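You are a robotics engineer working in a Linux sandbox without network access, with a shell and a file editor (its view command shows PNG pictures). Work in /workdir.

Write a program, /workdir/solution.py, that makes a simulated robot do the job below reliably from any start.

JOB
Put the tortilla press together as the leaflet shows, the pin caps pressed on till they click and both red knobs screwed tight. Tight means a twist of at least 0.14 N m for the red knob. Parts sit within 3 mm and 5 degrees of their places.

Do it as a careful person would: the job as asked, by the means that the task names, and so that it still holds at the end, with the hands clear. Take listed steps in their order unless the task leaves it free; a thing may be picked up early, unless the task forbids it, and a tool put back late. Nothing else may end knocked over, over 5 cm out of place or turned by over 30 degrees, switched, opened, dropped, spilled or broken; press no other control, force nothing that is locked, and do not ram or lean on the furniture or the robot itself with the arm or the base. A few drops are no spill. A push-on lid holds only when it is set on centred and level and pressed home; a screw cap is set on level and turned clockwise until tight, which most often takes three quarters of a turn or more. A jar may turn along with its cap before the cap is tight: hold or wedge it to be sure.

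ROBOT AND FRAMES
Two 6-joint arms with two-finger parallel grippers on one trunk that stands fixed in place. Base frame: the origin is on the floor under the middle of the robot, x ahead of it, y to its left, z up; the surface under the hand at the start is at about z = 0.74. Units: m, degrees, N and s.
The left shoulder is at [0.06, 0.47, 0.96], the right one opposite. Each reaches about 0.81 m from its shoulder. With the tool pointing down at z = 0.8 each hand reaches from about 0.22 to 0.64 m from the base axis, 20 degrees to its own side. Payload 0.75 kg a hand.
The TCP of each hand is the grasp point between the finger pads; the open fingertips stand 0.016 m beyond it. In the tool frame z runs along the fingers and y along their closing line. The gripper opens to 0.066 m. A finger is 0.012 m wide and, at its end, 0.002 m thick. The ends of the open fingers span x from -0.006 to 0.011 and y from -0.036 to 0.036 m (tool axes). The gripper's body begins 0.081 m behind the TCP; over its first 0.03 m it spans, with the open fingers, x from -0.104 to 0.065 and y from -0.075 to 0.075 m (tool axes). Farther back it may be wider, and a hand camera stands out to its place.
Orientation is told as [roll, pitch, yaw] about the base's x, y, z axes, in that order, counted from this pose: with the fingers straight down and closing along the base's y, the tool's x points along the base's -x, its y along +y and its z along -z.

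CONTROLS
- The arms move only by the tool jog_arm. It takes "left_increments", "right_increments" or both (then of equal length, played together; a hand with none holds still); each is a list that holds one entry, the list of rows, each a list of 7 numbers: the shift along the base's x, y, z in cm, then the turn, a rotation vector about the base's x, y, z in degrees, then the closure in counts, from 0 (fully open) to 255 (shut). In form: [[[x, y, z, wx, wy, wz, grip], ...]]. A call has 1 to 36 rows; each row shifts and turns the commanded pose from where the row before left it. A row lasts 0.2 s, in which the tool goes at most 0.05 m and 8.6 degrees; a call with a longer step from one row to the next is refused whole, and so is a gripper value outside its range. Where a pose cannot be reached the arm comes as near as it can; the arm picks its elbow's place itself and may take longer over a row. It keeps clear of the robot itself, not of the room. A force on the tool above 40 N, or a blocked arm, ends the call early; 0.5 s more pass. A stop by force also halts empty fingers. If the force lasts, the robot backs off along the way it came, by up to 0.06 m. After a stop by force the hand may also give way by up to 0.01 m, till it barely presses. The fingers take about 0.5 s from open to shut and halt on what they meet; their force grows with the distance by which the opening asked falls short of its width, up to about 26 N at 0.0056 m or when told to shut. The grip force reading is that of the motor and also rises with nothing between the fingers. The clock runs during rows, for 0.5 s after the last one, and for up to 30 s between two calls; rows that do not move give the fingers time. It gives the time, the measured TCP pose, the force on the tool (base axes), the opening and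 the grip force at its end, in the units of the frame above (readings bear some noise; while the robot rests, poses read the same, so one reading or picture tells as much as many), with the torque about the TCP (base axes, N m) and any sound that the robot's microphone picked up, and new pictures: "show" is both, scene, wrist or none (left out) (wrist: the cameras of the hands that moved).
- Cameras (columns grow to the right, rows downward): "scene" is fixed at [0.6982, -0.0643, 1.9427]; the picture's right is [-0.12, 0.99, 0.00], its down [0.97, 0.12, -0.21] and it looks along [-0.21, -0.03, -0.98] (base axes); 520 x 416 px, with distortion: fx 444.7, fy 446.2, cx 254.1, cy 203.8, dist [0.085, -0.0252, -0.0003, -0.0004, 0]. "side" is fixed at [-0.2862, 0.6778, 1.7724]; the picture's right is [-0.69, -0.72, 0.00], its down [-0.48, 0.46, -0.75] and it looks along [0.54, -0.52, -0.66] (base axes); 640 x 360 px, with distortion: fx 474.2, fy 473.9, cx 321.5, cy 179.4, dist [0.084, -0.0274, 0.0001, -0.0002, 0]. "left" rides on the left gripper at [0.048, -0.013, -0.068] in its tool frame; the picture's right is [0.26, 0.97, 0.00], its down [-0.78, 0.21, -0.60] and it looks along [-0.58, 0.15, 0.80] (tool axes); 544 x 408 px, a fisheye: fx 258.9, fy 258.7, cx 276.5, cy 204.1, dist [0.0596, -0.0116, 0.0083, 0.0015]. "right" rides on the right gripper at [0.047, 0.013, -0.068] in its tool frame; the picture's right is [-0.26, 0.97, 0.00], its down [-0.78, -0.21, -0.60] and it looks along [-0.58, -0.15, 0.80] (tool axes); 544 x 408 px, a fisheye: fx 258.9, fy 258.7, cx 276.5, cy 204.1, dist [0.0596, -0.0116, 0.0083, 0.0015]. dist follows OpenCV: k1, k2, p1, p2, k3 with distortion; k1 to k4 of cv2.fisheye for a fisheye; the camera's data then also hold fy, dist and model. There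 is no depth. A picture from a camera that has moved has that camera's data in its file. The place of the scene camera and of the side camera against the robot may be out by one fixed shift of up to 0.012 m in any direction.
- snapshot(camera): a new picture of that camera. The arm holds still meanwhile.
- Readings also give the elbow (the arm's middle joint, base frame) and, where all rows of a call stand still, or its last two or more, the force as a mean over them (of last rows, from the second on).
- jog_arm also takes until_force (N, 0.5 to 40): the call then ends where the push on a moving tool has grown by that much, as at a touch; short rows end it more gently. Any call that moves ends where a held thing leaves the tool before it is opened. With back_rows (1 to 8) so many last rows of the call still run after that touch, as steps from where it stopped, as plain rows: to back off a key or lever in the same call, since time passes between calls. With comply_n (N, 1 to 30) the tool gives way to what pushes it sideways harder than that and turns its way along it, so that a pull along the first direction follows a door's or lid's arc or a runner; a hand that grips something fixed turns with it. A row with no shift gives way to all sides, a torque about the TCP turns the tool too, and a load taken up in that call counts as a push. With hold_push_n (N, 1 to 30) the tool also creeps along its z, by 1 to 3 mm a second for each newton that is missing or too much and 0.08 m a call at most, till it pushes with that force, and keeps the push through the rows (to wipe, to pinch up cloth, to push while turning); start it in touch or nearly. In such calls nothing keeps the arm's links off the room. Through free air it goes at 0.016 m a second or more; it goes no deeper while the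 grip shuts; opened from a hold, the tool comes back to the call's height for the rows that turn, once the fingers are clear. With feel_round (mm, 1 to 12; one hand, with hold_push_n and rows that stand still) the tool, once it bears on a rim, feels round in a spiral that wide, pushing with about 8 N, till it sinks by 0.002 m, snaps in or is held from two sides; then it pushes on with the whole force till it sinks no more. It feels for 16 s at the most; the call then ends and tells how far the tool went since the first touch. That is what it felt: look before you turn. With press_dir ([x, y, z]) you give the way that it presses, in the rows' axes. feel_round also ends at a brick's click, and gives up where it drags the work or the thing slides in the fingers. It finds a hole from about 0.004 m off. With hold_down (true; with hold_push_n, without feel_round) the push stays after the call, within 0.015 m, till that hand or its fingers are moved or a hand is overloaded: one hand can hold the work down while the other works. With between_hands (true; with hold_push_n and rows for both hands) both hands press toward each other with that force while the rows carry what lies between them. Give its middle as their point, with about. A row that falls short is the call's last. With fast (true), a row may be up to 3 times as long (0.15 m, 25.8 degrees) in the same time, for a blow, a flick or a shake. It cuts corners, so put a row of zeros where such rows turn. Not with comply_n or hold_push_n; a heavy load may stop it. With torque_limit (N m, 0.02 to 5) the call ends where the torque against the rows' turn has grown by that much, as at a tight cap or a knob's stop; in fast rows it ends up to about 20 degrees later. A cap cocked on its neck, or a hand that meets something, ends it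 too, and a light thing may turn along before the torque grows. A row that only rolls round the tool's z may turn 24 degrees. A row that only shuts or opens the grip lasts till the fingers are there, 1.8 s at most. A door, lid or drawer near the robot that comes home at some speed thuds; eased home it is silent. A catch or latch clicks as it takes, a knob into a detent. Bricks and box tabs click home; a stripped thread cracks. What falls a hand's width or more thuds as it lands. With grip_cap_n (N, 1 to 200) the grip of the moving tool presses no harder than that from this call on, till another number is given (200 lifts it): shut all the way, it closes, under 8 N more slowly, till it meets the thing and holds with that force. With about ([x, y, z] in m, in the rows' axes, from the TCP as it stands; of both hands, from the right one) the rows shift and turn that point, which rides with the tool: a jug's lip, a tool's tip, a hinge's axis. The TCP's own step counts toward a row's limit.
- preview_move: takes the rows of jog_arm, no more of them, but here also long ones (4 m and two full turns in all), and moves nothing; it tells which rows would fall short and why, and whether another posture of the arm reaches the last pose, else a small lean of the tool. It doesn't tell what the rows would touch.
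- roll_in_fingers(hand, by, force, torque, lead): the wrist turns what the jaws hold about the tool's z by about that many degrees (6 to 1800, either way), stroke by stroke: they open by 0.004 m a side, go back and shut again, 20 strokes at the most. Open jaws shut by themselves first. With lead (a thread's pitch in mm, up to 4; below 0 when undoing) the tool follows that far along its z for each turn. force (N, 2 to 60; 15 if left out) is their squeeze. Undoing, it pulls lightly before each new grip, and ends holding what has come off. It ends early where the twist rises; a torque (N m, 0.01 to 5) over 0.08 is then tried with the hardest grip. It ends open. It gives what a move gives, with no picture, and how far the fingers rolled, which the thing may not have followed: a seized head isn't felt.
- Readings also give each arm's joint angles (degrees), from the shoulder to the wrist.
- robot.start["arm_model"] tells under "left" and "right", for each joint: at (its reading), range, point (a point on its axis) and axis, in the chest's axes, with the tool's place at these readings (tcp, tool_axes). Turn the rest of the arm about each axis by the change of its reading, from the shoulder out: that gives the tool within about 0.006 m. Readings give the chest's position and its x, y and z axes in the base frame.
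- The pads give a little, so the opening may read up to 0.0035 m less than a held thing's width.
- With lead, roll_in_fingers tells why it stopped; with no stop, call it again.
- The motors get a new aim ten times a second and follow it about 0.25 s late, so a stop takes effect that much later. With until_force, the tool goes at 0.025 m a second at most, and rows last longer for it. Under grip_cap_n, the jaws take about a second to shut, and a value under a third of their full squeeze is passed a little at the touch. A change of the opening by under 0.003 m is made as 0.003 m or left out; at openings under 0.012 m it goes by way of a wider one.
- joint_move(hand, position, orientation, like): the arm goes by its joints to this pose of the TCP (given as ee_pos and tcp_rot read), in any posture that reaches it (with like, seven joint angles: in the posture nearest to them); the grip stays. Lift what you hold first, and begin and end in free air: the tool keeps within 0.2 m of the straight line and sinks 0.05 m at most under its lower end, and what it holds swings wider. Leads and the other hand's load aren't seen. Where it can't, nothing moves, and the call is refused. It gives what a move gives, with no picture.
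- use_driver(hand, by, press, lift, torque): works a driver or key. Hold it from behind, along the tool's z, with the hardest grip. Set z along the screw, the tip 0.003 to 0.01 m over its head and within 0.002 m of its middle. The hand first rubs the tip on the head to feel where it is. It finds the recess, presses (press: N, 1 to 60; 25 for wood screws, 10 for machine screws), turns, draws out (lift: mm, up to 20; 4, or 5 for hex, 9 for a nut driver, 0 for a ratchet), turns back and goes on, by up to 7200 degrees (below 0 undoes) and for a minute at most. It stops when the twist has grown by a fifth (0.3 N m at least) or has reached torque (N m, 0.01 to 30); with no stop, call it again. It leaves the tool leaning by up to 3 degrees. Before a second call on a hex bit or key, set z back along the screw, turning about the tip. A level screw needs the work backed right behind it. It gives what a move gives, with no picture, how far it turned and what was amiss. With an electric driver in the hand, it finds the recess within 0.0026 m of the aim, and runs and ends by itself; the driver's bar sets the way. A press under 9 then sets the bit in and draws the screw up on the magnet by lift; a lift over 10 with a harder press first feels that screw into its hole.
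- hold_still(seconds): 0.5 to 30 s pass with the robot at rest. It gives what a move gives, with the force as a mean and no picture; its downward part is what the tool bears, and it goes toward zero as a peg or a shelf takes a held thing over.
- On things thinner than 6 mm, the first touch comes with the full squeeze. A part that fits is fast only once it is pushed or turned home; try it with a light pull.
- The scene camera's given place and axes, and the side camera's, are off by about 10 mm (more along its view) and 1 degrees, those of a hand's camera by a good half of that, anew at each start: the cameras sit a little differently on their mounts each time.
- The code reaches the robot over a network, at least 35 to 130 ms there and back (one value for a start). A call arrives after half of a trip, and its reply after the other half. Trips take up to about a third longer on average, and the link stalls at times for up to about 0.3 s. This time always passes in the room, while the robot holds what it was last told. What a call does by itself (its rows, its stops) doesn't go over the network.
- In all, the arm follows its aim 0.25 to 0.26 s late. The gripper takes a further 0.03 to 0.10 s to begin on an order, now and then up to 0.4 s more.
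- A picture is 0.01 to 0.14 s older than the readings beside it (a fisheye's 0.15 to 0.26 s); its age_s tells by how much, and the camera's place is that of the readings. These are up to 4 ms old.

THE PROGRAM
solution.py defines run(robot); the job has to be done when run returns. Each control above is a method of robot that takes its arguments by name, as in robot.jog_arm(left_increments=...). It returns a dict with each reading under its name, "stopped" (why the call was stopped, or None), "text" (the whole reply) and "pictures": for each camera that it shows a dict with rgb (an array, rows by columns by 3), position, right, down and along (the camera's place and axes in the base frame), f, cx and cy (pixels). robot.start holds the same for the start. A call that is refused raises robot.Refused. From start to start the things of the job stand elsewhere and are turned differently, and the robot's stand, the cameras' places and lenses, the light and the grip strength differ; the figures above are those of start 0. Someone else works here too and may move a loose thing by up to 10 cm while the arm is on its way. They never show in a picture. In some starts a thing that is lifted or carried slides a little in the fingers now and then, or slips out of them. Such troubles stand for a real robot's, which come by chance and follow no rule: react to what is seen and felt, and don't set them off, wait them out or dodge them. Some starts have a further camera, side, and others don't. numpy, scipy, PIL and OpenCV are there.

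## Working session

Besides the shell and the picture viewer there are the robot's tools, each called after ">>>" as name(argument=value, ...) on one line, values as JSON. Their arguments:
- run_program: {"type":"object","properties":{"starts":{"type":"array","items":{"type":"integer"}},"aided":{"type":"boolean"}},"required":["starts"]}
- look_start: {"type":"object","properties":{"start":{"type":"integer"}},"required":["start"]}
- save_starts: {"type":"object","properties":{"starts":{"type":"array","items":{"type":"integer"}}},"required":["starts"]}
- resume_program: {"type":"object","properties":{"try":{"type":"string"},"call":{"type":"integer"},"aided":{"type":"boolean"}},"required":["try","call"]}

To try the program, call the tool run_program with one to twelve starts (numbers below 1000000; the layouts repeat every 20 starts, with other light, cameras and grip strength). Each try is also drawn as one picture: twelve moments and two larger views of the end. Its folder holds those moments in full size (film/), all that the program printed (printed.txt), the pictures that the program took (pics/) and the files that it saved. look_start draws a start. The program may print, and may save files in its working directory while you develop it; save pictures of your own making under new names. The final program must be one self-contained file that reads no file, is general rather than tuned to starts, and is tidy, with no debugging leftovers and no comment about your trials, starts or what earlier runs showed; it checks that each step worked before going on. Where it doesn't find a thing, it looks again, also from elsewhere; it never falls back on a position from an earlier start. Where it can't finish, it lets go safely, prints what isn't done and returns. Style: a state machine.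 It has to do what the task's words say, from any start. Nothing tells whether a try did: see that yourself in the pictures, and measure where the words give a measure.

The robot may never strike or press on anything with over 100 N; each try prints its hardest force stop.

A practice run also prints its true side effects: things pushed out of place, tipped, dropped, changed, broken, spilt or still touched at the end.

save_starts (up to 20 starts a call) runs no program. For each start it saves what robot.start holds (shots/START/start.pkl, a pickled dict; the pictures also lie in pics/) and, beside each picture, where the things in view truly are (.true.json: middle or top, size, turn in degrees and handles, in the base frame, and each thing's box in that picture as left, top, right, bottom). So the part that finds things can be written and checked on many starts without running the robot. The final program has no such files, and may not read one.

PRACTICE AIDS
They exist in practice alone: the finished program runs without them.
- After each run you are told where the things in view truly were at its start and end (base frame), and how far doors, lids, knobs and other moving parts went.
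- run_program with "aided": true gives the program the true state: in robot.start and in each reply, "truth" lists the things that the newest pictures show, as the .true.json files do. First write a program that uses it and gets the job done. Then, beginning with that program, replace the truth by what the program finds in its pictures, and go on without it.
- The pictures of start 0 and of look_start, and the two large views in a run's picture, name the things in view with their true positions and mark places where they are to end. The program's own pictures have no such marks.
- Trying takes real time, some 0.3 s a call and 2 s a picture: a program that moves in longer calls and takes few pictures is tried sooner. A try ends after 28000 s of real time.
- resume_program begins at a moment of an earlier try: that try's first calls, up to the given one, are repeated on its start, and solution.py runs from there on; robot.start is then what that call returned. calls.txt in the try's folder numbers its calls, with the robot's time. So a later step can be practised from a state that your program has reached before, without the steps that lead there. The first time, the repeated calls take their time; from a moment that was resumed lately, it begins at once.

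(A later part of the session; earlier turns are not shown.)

```bash
cd /workdir && ls && wc -l src/*.py && cat src/j_job.py
```

```text
a7.py
a7b.py
a7c.py
a8.py
a9.py
build.py
crop.py
dev.py
e1.py
e2.py
e3.py
e4.py
e5.py
e6.py
e7.py
ed.py
ex_base.py
ex_log.py
fk.py
fk2.py
jl.py
kin.py
layouts.json
mock0.py
mont.py
nt.sh
ov.py
pics
resume.txt
runs
shots
solution.py
src
start0
t1.py
t10.py
t11.py
t12.py
t13.py
t14.py
t15.py
t2.py
t3.py
t4.py
t5.py
t6.py
t7.py
t8.py
t9.py
tp1.py
tp2.py
v
vis0.py
   171 src/a_geom.py
   203 src/b_shapes.py
   268 src/c_vision.py
   263 src/d_world.py
    89 src/dev_log.py
   215 src/e_search.py
   308 src/f_motion.py
   254 src/g_plan.py
   192 src/h_skills.py
   124 src/i_mount.py
   140 src/j_job.py
  2227 total
# ---------------------------------------------------------------- the job

WORK_X, WORK_Y = 0.38, 0.0
ELBOW_ROOM = Shape([(block((-185, -125, 0), (185, 125, 200)), OTHER)])
BASE_GRASPS = [Grasp((118 * end, 0, 26), Y * side, lean, 40, (lean / 15) ** 2)
               for end in (1, -1) for side in (1, -1) for lean in (0, 0, 15, -15)]


class Job(Fitter):
    """The state machine. Each state is a method that returns the next state."""

    def __init__(self, robot):
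        super().__init__(robot)
        base, (plate,), (lever,) = self.base, self.world.of_kind("plate"), self.world.of_kind("lever")
        self.seats = [Seat(f"{kind} upright", kind, base, (end * SLOT_X, y, 0), 0, (end * 41, 0, 0), (0, 0, 15))
                      for kind, end in (("short", 1), ("tall", -1)) for y in (-SLOT_Y, SLOT_Y)]
        for kind, place, hole, x, z in (("plate", (0, 0, 32), (110, 0, 32), SLOT_X, 64), ("lever", (16, 0, 78), (-126, 0, 13), -SLOT_X, 92)):
            self.seats += [Seat(kind, kind, base, place, 0, (0, 0, 40 + 17 * (kind == "plate")), hole),
                           Seat(f"{kind}'s pin", "pin", base, (x, -42.5, z), 90, (0, -93, 0), (93, 0, 0), ["left"])]
        self.work, self.base_ready, self.setbacks = flat(WORK_X, WORK_Y, 180), False, 0

    def run(self, state="survey"):
        while state != "end":
            dev_checkpoint(self, state)  #D
            try:
                state = getattr(self, state)()
            except Trouble as trouble:
                print(f"Setback: {trouble}.")
                dev_trouble()  #D
                self.setbacks += 1
                state = "recover" if self.setbacks < 4 else "end"

    def survey(self):
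        world, leaflet = self.world, self.world.parts[0]
        self.rig.unfold()
        pictures = self.rig.shoot("scene")
        finder = Finder(world, pictures)
        for part in (self.base, leaflet):
            T = finder.candidate(part.kind)[0] if part is leaflet else finder.candidate("base", (0.2, 0.75, -0.35, 0.3))[0]
            if T is not None:
                world.put(part, None, T, sigmas((20, 20, 0.3), (0.1, 0.1, 4)))
        finder = Finder(world, pictures + self.sweep())
        finder.calibrate(self.base)
        leaflet.known = False
        finder.renew()
        finder.find_all()
        return "choose"

    def choose(self):
        self.park()
        self.look("scene")
        for part in self.world.parts:
            if part.doubt >= 2 and part.parent is None:
                part.known = False
        if not all(part.known for part in self.world.parts[1:]):
            return "search"
        if not self.base_ready:
            return "place_base"
        return "fetch" if any(seat.part is None for seat in self.seats) else "end"

    def search(self):
        note("missing", [p.kind for p in self.world.parts if not p.known])  #D
        pictures = self.rig.shoot("scene") + self.sweep(1.0)
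        Finder(self.world, pictures).find_all(fallen=True)
        self.setbacks += 1
        return "choose" if self.setbacks < 4 else "end"

    def place_base(self):
        T = self.base.pose()
        if T[0, 0] > 0:
            self.base.local = T = T @ frame(R=turn(Z, 180))
        note("base at", T[:2, 3], heading(T[:3, 0]))  #D
        self.work = T
        if not (abs(T[0, 3] - WORK_X) < 0.015 and abs(T[1, 3] - WORK_Y) < 0.025 and abs(wrap(heading(T[:3, 0]), 180)) < 8):
            goals = [(flat(WORK_X + x, WORK_Y + y, yaw), 60 * abs(y)) for x in (-0.005, 0.005) for y in (-0.015, 0, 0.015) for yaw in (0, 180)]
            cost, *plan = self.planner.drag(self.base, BASE_GRASPS, goals)
            if not plan:
                raise Trouble("there is no way to bring the base within reach of both hands")
            side, grasp, poses, blockers = plan
            note("drag %.1f" % cost, side, grasp.point, [p.kind for p in blockers])  #D
            self.work = poses[-1] @ frame(R=turn(Z, 180 * (poses[-1][0, 0] > 0)))
            self.planner.reserved = [(ELBOW_ROOM, self.work)] + [(self.base.shape, T) for T in poses]
            if blockers:
                return self.clear(blockers)
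            self.slide(self.arms[side], self.base, grasp, poses, 6.0)
            return "choose"
        self.planner.reserved = [(ELBOW_ROOM, T)]
        self.base_ready = True
        return "choose"

    def clear(self, blockers):
        """Put one of these parts out of the way."""
        for part in blockers:
            seat = next((s for s in self.seats if s.kind == part.kind and s.part is None), self.seats[0])
            station = seat.station(self.world, self.work) if seat.kind == part.kind else Station.resting(self.world, part.kind, flat(0.35, 0.3, 0))
            carry = self.planner.carry(part, station, aside=True)
            if carry:
                self.take(self.arms[carry.side], part, carry.grasp, carry.taken)
                self.put_down(self.arms[carry.side], carry.way)
                return "choose"
        raise Trouble("can't clear the way")

    def fetch(self):
        first = next(seat for seat in self.seats if seat.part is None)
        options = []
        for seat in [s for s in self.seats if s.part is None and s.name == first.name]:
            way = np.array([seat.pose(out) for out in np.linspace(0, seat.depth + 0.02, 4)])
            points = carried(way, SHAPES[seat.kind].points)
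            blockers = [p for p in self.planner.loose_parts() if Obstacles(self.world, "left", (), False, only=p).of_points(points, table=False).min() < 0.02]
            if blockers:
                return self.clear(blockers)
            for part in self.planner.loose_parts():
                if part.kind == seat.kind:
                    station = seat.station(self.world)
                    station.check([part])
                    options.append((self.planner.carry(part, station), part, seat))
        options = [o for o in options if o[0]]
        if not options:
            raise Trouble(f"no way to mount the {first.name}")
        carry, part, seat = min(options, key=lambda o: o[0].cost)
        arm = self.arms[carry.side]
        self.take(arm, part, carry.grasp, carry.taken)
        if carry.mounts:
            mount = {"tall": self.mount_upright, "short": self.mount_upright, "plate": self.mount_bar, "lever": self.mount_bar, "pin": self.mount_pin}
            mount[part.kind](arm, seat, carry.way)
            seat.part = part
        else:
            self.put_down(arm, carry.way)
        return "choose"

    def recover(self):
        for arm in self.arms.values():
            if arm.held:
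                return "end"
        return "choose"


def run(robot):
    return dev_run(robot)  #D
    Job(robot).run()
```

```bash
cd /workdir && cat src/i_mount.py src/h_skills.py
```

```text
# ---------------------------------------------------------------- mounting the parts

class Seat:
    """Where a part of some kind belongs: its pose in the host's frame, and the shift from which it is brought in.
    `lead` is the point of the part that has to find its way."""

    def __init__(self, name, kind, host, place, yaw, entry, lead, sides=SIDES):
        self.name, self.kind, self.host, self.sides, self.part = name, kind, host, sides, None
        self.local, self.lead = frame(np.array(place) / 1000, turn(Z, yaw)), np.array(lead) / 1000
        self.outward, self.depth = unit(np.array(entry)), norm(entry) / 1000

    def pose(self, out=0.0, host=None):
        """The part's pose when it is `out` metres from home."""
        return (self.host.pose() if host is None else host) @ shifted(self.local, self.outward * out)

    def inward(self):
        return -self.host.pose()[:3, :3] @ self.outward

    def offset(self, part, point=np.zeros(3)):
        """How far a point of the part is from its place, in the host's frame."""
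        return apply(inv(self.host.pose()) @ part.pose(), point) - apply(self.local, point)

    def out(self, part):
        return self.offset(part) @ self.outward

    def goal(self, part, out, rise=0.0):
        """The pose `out` metres from home that is turned most like the part."""
        poses = lifted(self.pose(out), rise) @ ALIKE[self.kind]
        return poses[np.argmax(np.einsum("nij,ij->n", poses[:, :3, :3], part.pose()[:3, :3]))]

    def station(self, world, host=None):
        home, entry = (self.pose(out, host) @ ALIKE[self.kind] for out in (0.003, self.depth))
        return Station(world, self.kind, np.stack([home, entry, lifted(entry, 0.025)], 1), sides=self.sides)


class Fitter(Skills):
    """How each kind of part is mounted."""

    def post_watcher(self, arm, seat):
        """Have the other hand's camera watch the held part's way in. Returns the cameras to use."""
        part = arm.held
        poses = [seat.goal(part, out) for out in (seat.depth + 0.01, seat.depth / 2, 0.0)]
        room = [(shape, T) for T in poses for shape, T in ((PALM, T @ inv(part.local)), (part.shape, T))]
        targets = [apply(poses[0], seat.lead), apply(poses[1], seat.lead), apply(poses[0], seat.lead * 0.6)]
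        toward = (targets[0] - self.base.pose()[:3, 3]) @ self.base.pose()[:3, 0] * self.base.pose()[:3, 0] + Z * 0.08
        return SIDES if self.watch(targets, toward, [self.other(arm)], extra=room) else [arm.side]

    def approach(self, arm, seat, way, watched=False, rise=0.0):
        """Bring the held part to where its way in begins. Returns the cameras that see it there."""
        part = arm.held
        self.bring(arm, way[-1])
        cameras = self.post_watcher(arm, seat) if watched else [arm.side]
        self.align(arm, lambda: seat.goal(part, seat.depth + 0.004, 0.008), cameras, 0.003, needed=[seat.host], tries=2)
        self.align(arm, lambda: seat.goal(part, seat.depth, rise), cameras, 0.001, seat.lead)
        return cameras

    def feed(self, arm, seat, cameras, engaged, until, force, most, step, rise=0.0):
        """Push the held part along its way in till it is `until` from home; where it sticks, push harder.
        It is guided once it is nearer than `engaged`."""
        part, lift = arm.held, 0.0
        while seat.out(part) > until + 0.0007:
            out = seat.out(part)
            if force > most:
                return False
            goal = seat.goal(part, max(out - step, until - 0.0005), rise + lift)
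            arm.push(goal @ inv(part.local), seat.inward() * force * (1 if out < engaged else 0.3), apply(part.local, seat.lead))
            self.check_hold(arm)
            self.world.loosen(self.base, sigmas((1.0, 1.0, 0), (0, 0, 0.3)))
            self.look(*cameras)
            note("feed %.1f" % force, dev_pose(seat, part), self.base.pose()[:2, 3] * 1000)  #D
            lift = np.clip(lift + 0.6 * (rise - seat.offset(part, seat.lead)[2]), -0.0015, 0.0015)
            force += 0.5 * (out - seat.out(part) < 0.35 * min(step, out - until + 0.002))
        return True

    def leave(self, arm, seat, keep, sigma, play):
        """Let go of the held part. It keeps its offset from home along the axes marked in `keep`."""
        part = arm.held
        offset = twist_to(seat.goal(part, 0.0), part.pose()).reshape(2, 3) @ seat.host.pose()[:3, :3]
        turned_by = inv(seat.pose()) @ seat.goal(part, 0.0)
        self.release(arm, seat.host, nudged(seat.local, offset.ravel() * keep), sigma, play)
        self.sight(arm, part)
        note("left", part.kind, dev_pose(seat, part))  #D
        return turned_by

    def mount_upright(self, arm, seat, way):
        part, grasp = arm.held, arm.grasp
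        self.approach(arm, seat, way, rise=0.0008)
        for attempt in range(4):
            self.feed(arm, seat, [arm.side], 0.03, 0.0, 1.0, 1.6, 0.004, 0.0007)
            taken = self.leave(arm, seat, (1, 0, 0, 0, 0, 0), sigmas((2, 0.4, 0.2), (0.4, 0.5, 1)), sigmas((4, 0.3, 0.2), (0.3, 0.5, 1)))
            if seat.out(part) < 0.0015:
                return
            self.grab(arm, part, grasp, taken)
        raise Trouble(f"the {seat.name} won't go home")

    def mount_bar(self, arm, seat, way):
        """The plate or the lever: lowered between two uprights so that its hole lines up with theirs."""
        part, grasp = arm.held, arm.grasp
        cameras = self.approach(arm, seat, way, watched=True)
        for out in (0.036, 0.027, 0.015):
            arm.line(seat.goal(part, out) @ inv(part.local), 0.004)
            self.look(*cameras)
            note("lower", dev_pose(seat, part))  #D
        for attempt in range(3):
            self.align(arm, lambda: seat.goal(part, 0.004), cameras, 0.0009, seat.lead)
            arm.push(seat.goal(part, -0.001) @ inv(part.local), -Z * 2.0)
            note("down", dev_pose(seat, part))  #D
            taken = self.leave(arm, seat, (1, 1, 0, 0, 0, 1), sigmas((1.5, 1.5, 0.3), (0.15, 0.15, 0.7)), sigmas((3, 3, 0.2), (0.1, 0.1, 1.5)))
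            self.look(*cameras)
            note("left", part.kind, dev_pose(seat, part))  #D
            if norm(seat.offset(part, seat.lead)) < 0.002 and norm(seat.offset(part)) < 0.002:
                return
            self.grab(arm, part, grasp, taken)
        raise Trouble(f"the {seat.name} won't sit right")

    def mount_pin(self, arm, seat, way):
        part = arm.held
        cameras = self.approach(arm, seat, way, watched=True)
        self.feed(arm, seat, cameras, 0.078, 0.002, 1.0, 4, 0.005)
        self.leave(arm, seat, (0, 1, 0, 0, 0, 0), sigmas((0.6, 2, 0.5), (0.5, 0.01, 0.5)), sigmas((0.5, 5, 0.5), (0.5, 0.01, 0.5)))
        if seat.out(part) > 0.006:
            raise Trouble(f"the {seat.name} won't go through")


# ---------------------------------------------------------------- looking, taking and putting

SURVEY = ((0.34, 0.16, 0.95, -45, 10), (0.48, 0.21, 0.95, -90, 20), (0.33, 0.13, 0.97, 20, 0),
          (0.45, 0.30, 0.98, 0, 22), (0.30, 0.38, 0.95, -15, -12), (0.42, 0.36, 0.96, -55, 5))


def about(point, origin, sigma):
    """Covariance at a frame's origin of shifts, and of turns about another point."""
    A = np.block([[np.eye(3), cross_matrix(point - origin)], [np.zeros((3, 3)), np.eye(3)]]) * sigma
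    return A @ A.T


def swung(T, a, b, centre):
    """T turned about `centre` the shortest way that takes the direction a to b."""
    axis = np.cross(a, b)
    return turned(T, unit(axis), math.degrees(math.atan2(norm(axis), a @ b)), centre)


class Skills:
    """What the hands can do with loose parts."""

    def __init__(self, robot):
        self.rig = Rig(robot)
        self.world, self.arms = self.rig.world, self.rig.arms
        self.planner, self.base = Planner(self.world), self.world.of_kind("base")[0]

    def other(self, arm):
        return self.arms[SIDES[arm.side == "left"]]

    def park(self):
        for arm in self.arms.values():
            arm.park()

    def look(self, *cameras):
        """Take pictures and follow all parts in them. Returns the parts that were seen."""
        seen, world = set(), self.world
        self.pictures = self.rig.shoot(*cameras)
        for picture in self.pictures:
            before = dev_before(world)  #D
            fits = world.observe(picture, sorted(world.parts[1:], key=lambda p: p.parent in world.hands.values()))
            seen |= {part for part, edges in fits.items() if edges.taken}
            dev_overlay(world, picture, fits, before)  #D
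        return seen

    def sweep(self, jitter=0.0):
        """Pictures of the whole table from both hands."""
        pictures = []
        for place in SURVEY:
            x, y, z, yaw, lean = place + self.world.rng.uniform(-1, 1, 5) * (0.02, 0.01, 0, 25, 4) * jitter
            goals = {arm: frame((x, y * arm.sign, z), tool_axes(yaw * arm.sign, lean)) for arm in self.arms.values()}
            self.rig.play({arm: arm.rows(arm.between(arm.posture(), arm.solve(T))) for arm, T in goals.items()})
            pictures += self.rig.shoot(*SIDES)
        return pictures

    def watch(self, targets, toward=None, arms=None, distance=0.17, extra=()):
        """Bring a free hand's camera to where it sees these points. Returns the arm, or None."""
        options = [(*self.planner.viewpoint(arm, targets, toward, distance, extra), arm) for arm in arms or self.arms.values()]
        cost, T, arm = min(options, key=lambda option: option[0])
        note("watch", arm.side, "%.1f" % cost)  #D
        if cost >= NEVER or arm.route(arm.solve(T), arm.opening) is None:
            return None
        arm.travel(T)
        return arm

    def sight(self, arm, part):
        """Look at a part with this hand's camera, to be sure where it is."""
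        for _ in range(2):
            if part in self.look(arm.side):
                return
            if part.doubt >= 2:
                break
        part.doubt = max(part.doubt, 2)
        raise Lost(f"the {part.kind} isn't where it was")

    def reach_for(self, arm, part, grasp, taken=np.eye(4), spare=0.018):
        """Bring the open fingers round a part, and shut them."""
        direction = part.pose()[:3, 0]

        def target():
            if part.pose()[:3, 0] @ direction < 0:
                raise Trouble(f"the {part.kind} lies the other way round")
            return part.pose() @ taken @ grasp.tool

        arm.travel(backed(target(), 0.055), grasp.width + spare)
        self.sight(arm, part)
        arm.line(backed(target(), 0.022))
        self.sight(arm, part)
        arm.settle(backed(target(), 0.022), 0.002)
        arm.line(target(), 0.008)
        arm.settle(target(), 0.0012, tries=2)
        arm.grip(0.0)
        note("gripped", part.kind, "%.1f" % (arm.width() * 1000), "force", self.rig.reply[arm.side + "_gripper_force"])  #D
        if not -0.0055 < arm.width() - grasp.width < 0.003:
            self.let_go(arm, grasp.width + spare)
            self.world.loosen(part, TABLE_PLAY)
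            raise Trouble(f"the {part.kind} wasn't gripped squarely")

    def grab(self, arm, part, grasp, taken):
        """Take hold of a part; from now on it is followed in the hand's frame."""
        askew = min(angle(taken, alike) for alike in ALIKE[part.kind]) > 5
        self.reach_for(arm, part, grasp, taken, 0.028 if askew else 0.018)
        local = inv(arm.pose()) @ part.pose() @ taken
        local = swung(local, local[:3, :3] @ grasp.tool[:3, 1], Y, apply(local, grasp.point))
        local = shifted(local, -Y * apply(local, grasp.point)[1])
        self.world.put(part, arm.node, local, self.in_fingers(part, local, (3 if askew else 1.2, 0.6, 1.0), (0.8, 1.5, 1.2)),
                       self.in_fingers(part, local, (3, 0.2, 3), (1, 6, 1)))
        arm.held, arm.grasp = part, grasp

    def take(self, arm, part, grasp, taken):
        self.grab(arm, part, grasp, taken)
        arm.unsettle(part.shape.bound[3] * 4)
        arm.line(lifted(arm.pose(), 0.03))
        self.check_hold(arm)

    @staticmethod
    def in_fingers(part, local, mm, degrees):
        cover = about(CONTACT, local[:3, 3], sigmas(mm, degrees))
        if part.kind in ("knob", "pin"):
            axis = np.r_[0, 0, 0, local[:3, 2 if part.kind == "knob" else 0]]
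            keep = np.eye(6) - np.outer(axis, axis)
            cover = keep @ cover @ keep
        return cover

    def check_hold(self, arm):
        if arm.width() < arm.grasp.width - 0.008:
            raise Trouble(f"the {arm.held.kind} slipped out of the {arm.side} hand")

    def bring(self, arm, T):
        """Carry the held part to the pose T. It may slide in the fingers on the way."""
        arm.travel(T @ inv(arm.held.local))
        self.check_hold(arm)
        self.world.loosen(arm.held, self.in_fingers(arm.held, arm.held.local, (0.6, 0.1, 0.6), (0.2, 1.2, 0.2)))

    def align(self, arm, goal, cameras, tolerance=0.001, point=np.zeros(3), needed=(), tries=4):
        """Look and correct until a point of the held part is where the pose goal() puts it."""
        part, missing = arm.held, {arm.held, *needed}
        for attempt in range(tries):
            missing -= self.look(*cameras)
            if any(p.doubt >= 2 for p in missing):
                break
            T, spot = goal() @ inv(part.local), apply(part.local, point)
            error = arm.error(T, spot)
            note("align", part.kind, attempt, "%.1f" % (error * 1000), twist_to(arm.pose(), T) * np.r_[[1000] * 3, [57.3] * 3], [p.kind for p in missing])  #D
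            if error > tolerance:
                arm.line(T)
                arm.settle(T, tolerance, spot)
            if error < 3 * tolerance and not missing:
                return
        if missing:
            raise Lost("can't make out the " + " and the ".join(p.kind for p in missing))

    def let_go(self, arm, opening, back=0.05):
        arm.relax()
        arm.held = None
        arm.grip(min(opening, FULL_OPENING))
        arm.line(backed(arm.pose(), back))

    def release(self, arm, parent, local, sigma, play=TABLE_PLAY):
        """Open the hand, leaving the held part at this pose in the parent's frame."""
        part = arm.held
        arm.unsettle(part.shape.bound[3] * 4)
        self.world.put(part, parent, local, sigma, play)
        self.let_go(arm, arm.grasp.width + 0.016)
        return part

    def put_down(self, arm, way):
        self.bring(arm, way[-1])
        self.align(arm, lambda: lifted(way[0], 0.012), [arm.side], 0.003, tries=2)
        arm.line(lifted(way[0], -0.001) @ inv(arm.held.local), 0.005, free=False)
        T = arm.held.pose()
        part = self.release(arm, None, shifted(way[0], (T - way[0])[:3, 3] * (1, 1, 0)), sigmas((2, 2, 0.2), (0.1, 0.1, 3)))
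        self.sight(arm, part)

    def slide(self, arm, part, grasp, poses, force):
        """Drag a heavy or distant part over the table, which takes about this force."""
        self.reach_for(arm, part, grasp, spare=0.010)
        hold = inv(part.pose()) @ arm.pose()
        offset = twist_to(poses[0], part.pose()) * (1, 1, 0, 0, 0, 1)
        stops = [arm.solve(nudged(T, offset * u) @ hold) for T, u in zip(poses, np.linspace(1, 0, len(poses)))]
        count = math.ceil(max(np.sum(norm(np.diff(poses[:, :3, 3], axis=0), axis=1)) / 0.008, angle(poses[0], poses[-1]) / 2.5)) + 4
        path = np.array([np.interp(eased(count), np.linspace(0, 1, len(stops)), q) for q in np.transpose(stops)]).T
        pulls = unit(np.gradient(arm.chain.pose(path)[:, :3, 3], axis=0)) * force * ramp(np.arange(count), -1, 3)[:, None]
        try:
            self.rig.play({arm: [row for q, pull in zip(path, pulls) for row in arm.rows([q], pull)]}, free=False)
        finally:
            T = arm.pose() @ inv(hold)
            self.world.put(part, None, flat(T[0, 3], T[1, 3], heading(T[:3, 0])),
                           about(T[:3, :3] @ grasp.point, 0, sigmas((5, 5, 0.2), (0.05, 0.05, 8))))
        self.let_go(arm, grasp.width + 0.010)
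        self.sight(arm, part)
```

```bash
cd /workdir && cat src/f_motion.py
```

```text
# ---------------------------------------------------------------- moving the arms

FULL_OPENING = 0.066
CONTACT = np.array([0.002, 0.0, 0.010])
STAND = Shape([(block((-400, -700, -50), (195, 700, 45)), OTHER)])
WALL_X, WALL_Y = 0.93, -0.625


class Trouble(Exception):
    """A step didn't work; the state machine takes stock and tries again."""


class Lost(Trouble):
    """A part isn't where it was taken to be."""


def finger_points():
    points = []
    for z in (16, 11, 5, -2, -10, -19, -29, -40, -50, -62, -75):
        back = 16 - z
        low, high = max(-3 - 0.36 * back, -27), min(7.5 + 0.25 * back, 21) + 7 * (-56 < z < -38)
        points += itertools.product(np.linspace(low, high, 3), (0.07 * max(-z, 0), min(2.3 + 0.4 * back, 27)), [z])
    return np.array(points) / 1000


FINGER_POINTS = finger_points()
BODY_BALLS = np.array([(x, y, -89, 18) for x in (-9, 7) for y in range(-63, 64, 18)]
                      + [(-8, 0, z, 36) for z in range(-115, -210, -30)]
                      + [(x, y, -81, 18) for x in (32, 51) for y in (-12, 12)]
                      + [(x, y, z, 24) for x, z in ((-88, -113), (-82, -124), (-55, -122)) for y in (-12, 12)]) / 1000


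def gripper_balls(opening):
    fingers = np.vstack([(FINGER_POINTS + Y * opening / 2) * (1, side, 1) for side in (1, -1)])
    return np.vstack([np.c_[fingers, np.zeros(len(fingers))], BODY_BALLS])


def carried(T, points):
    """Points in each of an array of frames."""
    return points @ T[..., :3, :3].swapaxes(-1, -2) + T[..., None, :3, 3]


class Obstacles:
    """Everything that one arm has to keep clear of."""

    def __init__(self, world, side, ignore=(), other_arm=True, extra=(), only=None):
        self.chain, other, self.walled = world.chains[side], SIDES[side == "left"], only is None
        hands = [world.hands[s] for s in ([side] if other_arm else SIDES)]
        parts = [only] if only else [p for p in world.parts if p.known and p.parent not in hands and p not in ignore]
        self.solids = [(p.shape, p.pose()) for p in parts] + list(extra) + world.arm_shapes(other) * other_arm
        self.solids += [(STAND, frame(Z * TABLE))] * self.walled

    def of_points(self, points, radii=0.0, table=True):
        """Least clearance, up to 5 cm, in each row of an array of points."""
        gap = np.full(points.shape[:2], 0.09)
        if self.walled:
            gap = np.minimum(np.minimum(WALL_X - points[..., 0], points[..., 1] - WALL_Y), gap)
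        if table:
            gap = np.minimum(gap, points[..., 2] - TABLE)
        low, high = points.min((0, 1)), points.max((0, 1))
        for shape, T in self.solids:
            centre, reach = apply(T, shape.bound[:3]), shape.bound[3] + 0.07
            if norm(centre - np.clip(centre, low, high)) < reach:
                apart = points - centre
                near = np.einsum("nmk,nmk->nm", apart, apart) < reach ** 2
                gap[near] = np.minimum(gap[near], shape.distance((points[near] - T[:3, 3]) @ T[:3, :3]))
        return np.minimum((gap - radii).min(1), 0.05)

    def of_arm(self, q, opening, load=None, table=True):
        """Clearance of the arm in each of the postures, with the points of a load in the tool's frame."""
        T, elbow, wrist = self.chain.links(q)
        balls = gripper_balls(opening)
        if load is not None:
            balls = np.vstack([balls, np.c_[load, np.zeros(len(load))]])
        forearm = wrist[:, None] + np.linspace(0.12, 1, 7)[:, None] * (elbow - wrist)[:, None]
        radii = np.r_[balls[:, 3], [0.036] * 6, 0.06]
        return self.of_points(np.hstack([carried(T, balls[:, :3]), forearm]), radii, table)


def eased(count):
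    return (1 - np.cos(np.linspace(0, math.pi, count + 1)[1:])) / 2


class Arm:
    """Moves one arm in joint space, making up for the sag and the friction of its joints."""

    def __init__(self, rig, side):
        self.rig, self.world, self.side = rig, rig.world, side
        self.chain, self.node, self.flange = (d[side] for d in (rig.world.chains, rig.world.hands, rig.world.flanges))
        self.sign = 1 if side == "left" else -1
        self.opening, self.held = FULL_OPENING, None
        self.home = frame((0.28, 0.4 * self.sign, 0.99), tool_axes(-10 * self.sign, 10))
        self.trim, self.cover = np.zeros((6, 2)), np.tile(np.diag(np.radians([0.2, 0.08]) ** 2), (6, 1, 1))
        self.restart()

    def restart(self, aim=None):
        """The robot has set the commanded pose anew: to this posture, or to about where the arm is."""
        self.aim, self.play, self.strain = self.flange.q if aim is None else aim, np.zeros(6), np.zeros(6)
        self.unsettle(0.5 if aim is None else 0.1)
        self.take_stock()

    def unsettle(self, degrees):
        self.cover[:, 0, 0] += np.radians(degrees) ** 2

    def droop(self, q):
        sag, band = self.chain.droop(q)
        return sag + self.trim[:, 0], np.clip(band + self.trim[:, 1], 0.4 * band, 1.7 * band)

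    def take_stock(self, free=True):
        """Go on from where the arm has got to. In free air, what a moved joint falls short by tells its sag and its
        friction."""
        self.meant = self.flange.q
        sag, band = self.droop(self.meant)
        miss = self.meant - self.aim - sag + band * self.play
        for j in np.flatnonzero((np.abs(self.play) > 0.99) & free):
            h, cover = np.array([1, -self.play[j]]), self.cover[j] + np.diag(np.radians([0.03, 0.015]) ** 2)
            gain = cover @ h / (h @ cover @ h + math.radians(0.08 if j < 3 else 0.12) ** 2)
            self.trim[j] += gain * miss[j]
            self.cover[j] = cover - np.outer(gain, h @ cover)
        sag, band = self.droop(self.meant)
        self.play = np.clip((self.aim - self.meant + sag) / band, -0.98, 0.98)
        self.strain = (self.aim - self.meant + sag - band * self.play) * (not free)

    def pose(self):
        return self.node.pose()

    def posture(self):
        return self.world.posture(self.side)

    def intended(self):
        return self.chain.pose(self.meant + self.flange.local) @ self.node.local

    def solve(self, T):
        return self.chain.solve(T @ inv(self.node.local))

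    def width(self):
        return self.world.state[self.side][1]

    def load(self):
        return apply(self.held.local, self.held.shape.points) if self.held else None

    def row(self, twist=np.zeros(6)):
        closure = round(255 * (1 - min(self.opening / FULL_OPENING, 1)))
        return [float(v) for v in np.r_[twist[:3] * 100, np.degrees(twist[3:])]] + [closure]

    def rows(self, path, force=np.zeros(3), point=CONTACT):
        """Rows that lead through these postures, and wind the joints up to push with a force at a point of the tool."""
        rows, before = [], self.strain
        for q, share in zip(np.array(path) - self.flange.local, eased(min(len(path), 4)).tolist() + [1] * len(path)):
            strain = before * (1 - share)
            if np.any(force):
                strain += share * force @ self.chain.jacobian(q, apply(self.chain.pose(q), point))[:3] / self.chain.STIFFNESS
            self.play = np.clip(self.play + (q + strain - self.meant - self.strain) / 6e-4, -1, 1)
            sag, band = self.droop(q)
            aim = q + strain - sag + band * self.play
            aim[2] = max(aim[2], self.chain.bend + 0.1)
            twist = twist_to(self.chain.pose(self.aim), self.chain.pose(aim))
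            count = math.ceil(max(norm(twist[:3]) / 0.048, norm(twist[3:]) / 0.145, 1))
            rows += [self.row(twist / count)] * count
            self.cover[:, 0, 0] += math.radians(0.15) ** 2 * np.abs(q - self.meant).max()
            self.aim, self.meant, self.strain = aim, q, strain
        return rows

    def follow(self, path, free=True, **options):
        self.rig.play({self: self.rows(path)}, free, **options)

    def push(self, T, force, point=CONTACT, step=0.004):
        """Move in touch with something, pushing with this force."""
        self.rig.play({self: self.rows(self.straight(T, step), force, point)}, free=False)

    def relax(self):
        """Stop pressing, so that the hand doesn't jump when it opens."""
        if np.abs(self.strain).max() > 0.002:
            self.follow([self.posture()] * 2, free=False)

    def straight(self, T, step=0.012):
        """Postures along the straight way from where the arm is meant to be to the pose T."""
        start = self.intended()
        twist = twist_to(start, T)
        count = math.ceil(max(1.5 * norm(twist[:3]) / step, norm(twist[3:]) / (6 * step), 1))
        path = self.solve(np.array([nudged(start, twist * u) for u in eased(count)]))
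        jumps = np.diff(np.vstack([self.meant + self.flange.local, path]), axis=0)
        if self.chain.margin(path).min() < -6 or np.abs(jumps).max() > 0.8:
            raise Trouble(f"the {self.side} hand can't reach along its way")
        return path

    def line(self, T, step=0.012, free=True, **options):
        self.follow(self.straight(T, step), free, **options)

    def error(self, T, point=np.zeros(3)):
        return norm(apply(T, point) - apply(self.pose(), point)) + 0.04 * norm(twist_to(self.pose(), T)[3:])

    def settle(self, T, tolerance=0.001, point=np.zeros(3), tries=4):
        """Correct until a point in the tool's frame is where the pose T puts it."""
        for _ in range(tries):
            if self.error(T, point) < tolerance:
                break
            if self.error(T, point) > 0.03:
                raise Trouble(f"the {self.side} hand is held up")
            self.line(T)
        note("settled", self.side, _, "%.1f" % (self.error(T, point) * 1000))  #D

    def between(self, a, b):
        """Postures along the straight way in joint space, at a pace that suits the load."""
        T = self.chain.pose(np.linspace(a, b, 6))
        moves = np.array([twist_to(A, B) for A, B in zip(T, T[1:])])
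        pace = 0.8 if self.held else 1.0
        size = max(norm(moves[:, :3], axis=1).max() / 0.04, norm(moves[:, 3:], axis=1).max() / 0.13) * 5
        return a + eased(math.ceil(1.4 * max(size, np.abs(b - a).max() / 0.2) / pace) + 1)[:, None] * (b - a)

    def raised(self, q, height):
        """A posture like q with the wrist at least that high, and drawn in where it wouldn't reach."""
        T = self.chain.pose(q)
        T[2, 3] = max(T[2, 3], TABLE + height)
        wrist = T[:3, 3] - T[:3, 2] * self.chain.hand - self.chain.shoulder
        longest = math.sqrt(max(0.595 ** 2 - wrist[2] ** 2, 0.01))
        T[:2, 3] -= wrist[:2] * max(0, 1 - longest / norm(wrist[:2]))
        return np.clip(self.chain.solve(T), self.chain.LOW, self.chain.HIGH)

    def route(self, goal, opening):
        """A way in joint space that keeps clear of everything, or None."""
        start, obstacles, load = self.posture(), Obstacles(self.world, self.side), self.load()
        ends = obstacles.of_arm(np.array([start, goal]), opening, load)
        ways = [[]] + [[self.raised(start, h), self.raised(goal, h)] for h in (0.1, 0.14, 0.18, 0.22, 0.26, 0.31)]
        for _ in range(40):
            height, noise = self.world.rng.uniform(0.12, 0.32), self.world.rng.normal(size=6) * 0.3
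            ways.append([self.raised(q, height) for q in (start, (start + goal) / 2 + noise, goal)])
        for margin, vias in itertools.product((0.022, 0.008), ways):
            stops = [start, *vias, goal]
            legs = [self.between(a, b) for a, b in zip(stops, stops[1:]) if np.abs(a - b).max() > 1e-3]
            path = np.vstack([[start], *legs, [goal]])
            probe = np.vstack([path, (path[1:] + path[:-1]) / 2])
            tips = self.chain.pose(probe)[:, :3, 3]
            needed = np.min([gap - 0.001 + 0.15 * np.maximum(norm(tips - tip, axis=1) - 0.02, 0)
                             for gap, tip in zip(ends, tips[[0, len(path) - 1]])], 0)
            if np.all(obstacles.of_arm(probe, opening, load) > np.minimum(needed, margin)):
                return path[1:]
        return None

    def travel(self, T, opening=None):
        """Go to the pose T by a clear way; an empty hand takes the given opening."""
        if opening is not None and not self.held:
            self.opening = opening
        path = self.route(self.solve(T), max(self.width(), self.opening))
        if path is None:
            raise Trouble(f"no clear way for the {self.side} hand")
        self.follow(path)

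    def park(self):
        if self.error(self.home) > 0.03:
            self.travel(self.home, FULL_OPENING)

    def grip(self, opening):
        self.opening = opening
        self.rig.play({self: [self.row()] * 3}, free=False)


class Rig:
    """The link to the robot: every call's readings and pictures go into the world."""

    def __init__(self, robot):
        self.robot, self.world, self.reply = robot, World(robot.start), robot.start
        self.arms = {s: Arm(self, s) for s in SIDES}
        self.heard = ""

    def call(self, name, **arguments):
        try:
            self.reply = getattr(self.robot, name)(**arguments)
        except self.robot.Refused as refusal:
            raise Trouble(f"the robot refused {name}: {refusal}")
        self.world.set_state(self.world.read_state(self.reply))
        self.heard += str(self.reply.get("sound") or "")
        return self.reply

    def play(self, rows, free=True, **options):
        """Play rows for one arm or both."""
        count = max(len(r) for r in rows.values())
        rows = {arm: r + [arm.row()] * (count - len(r)) for arm, r in rows.items()}
        for first in range(0, count, 36):
            batch = {arm.side + "_increments": [r[first:first + 36]] for arm, r in rows.items()}
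            stopped = self.call("jog_arm", **batch, **options)["stopped"]
            if stopped:
                for arm in self.arms.values():
                    arm.restart()
                raise Trouble(stopped)
        for arm in rows:
            arm.take_stock(free)

    def unfold(self):
        """Bring both arms home by their joints, which also makes their commanded poses known."""
        for arm in self.arms.values():
            angles = Rotation.from_matrix(arm.home[:3, :3] @ TOOL_DOWN).as_euler("xyz", degrees=True)
            self.call("joint_move", hand=arm.side, position=arm.home[:3, 3].tolist(), orientation=angles.tolist())
            arm.restart(None if self.reply["stopped"] else arm.chain.solve(arm.home))

    def shoot(self, *cameras):
        """New pictures, taken with the arms at rest."""
        arms = [self.arms[c] for c in cameras if c in SIDES]
        found = {}
        if arms:
            self.play({arm: [arm.row()] for arm in arms}, free=False, show="wrist")
            found.update(self.reply["pictures"])
        for camera in cameras:
            if camera not in found:
                found.update(self.robot.snapshot(camera=camera)["pictures"])
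        return [self.world.picture(camera, found[camera]) for camera in cameras]
```

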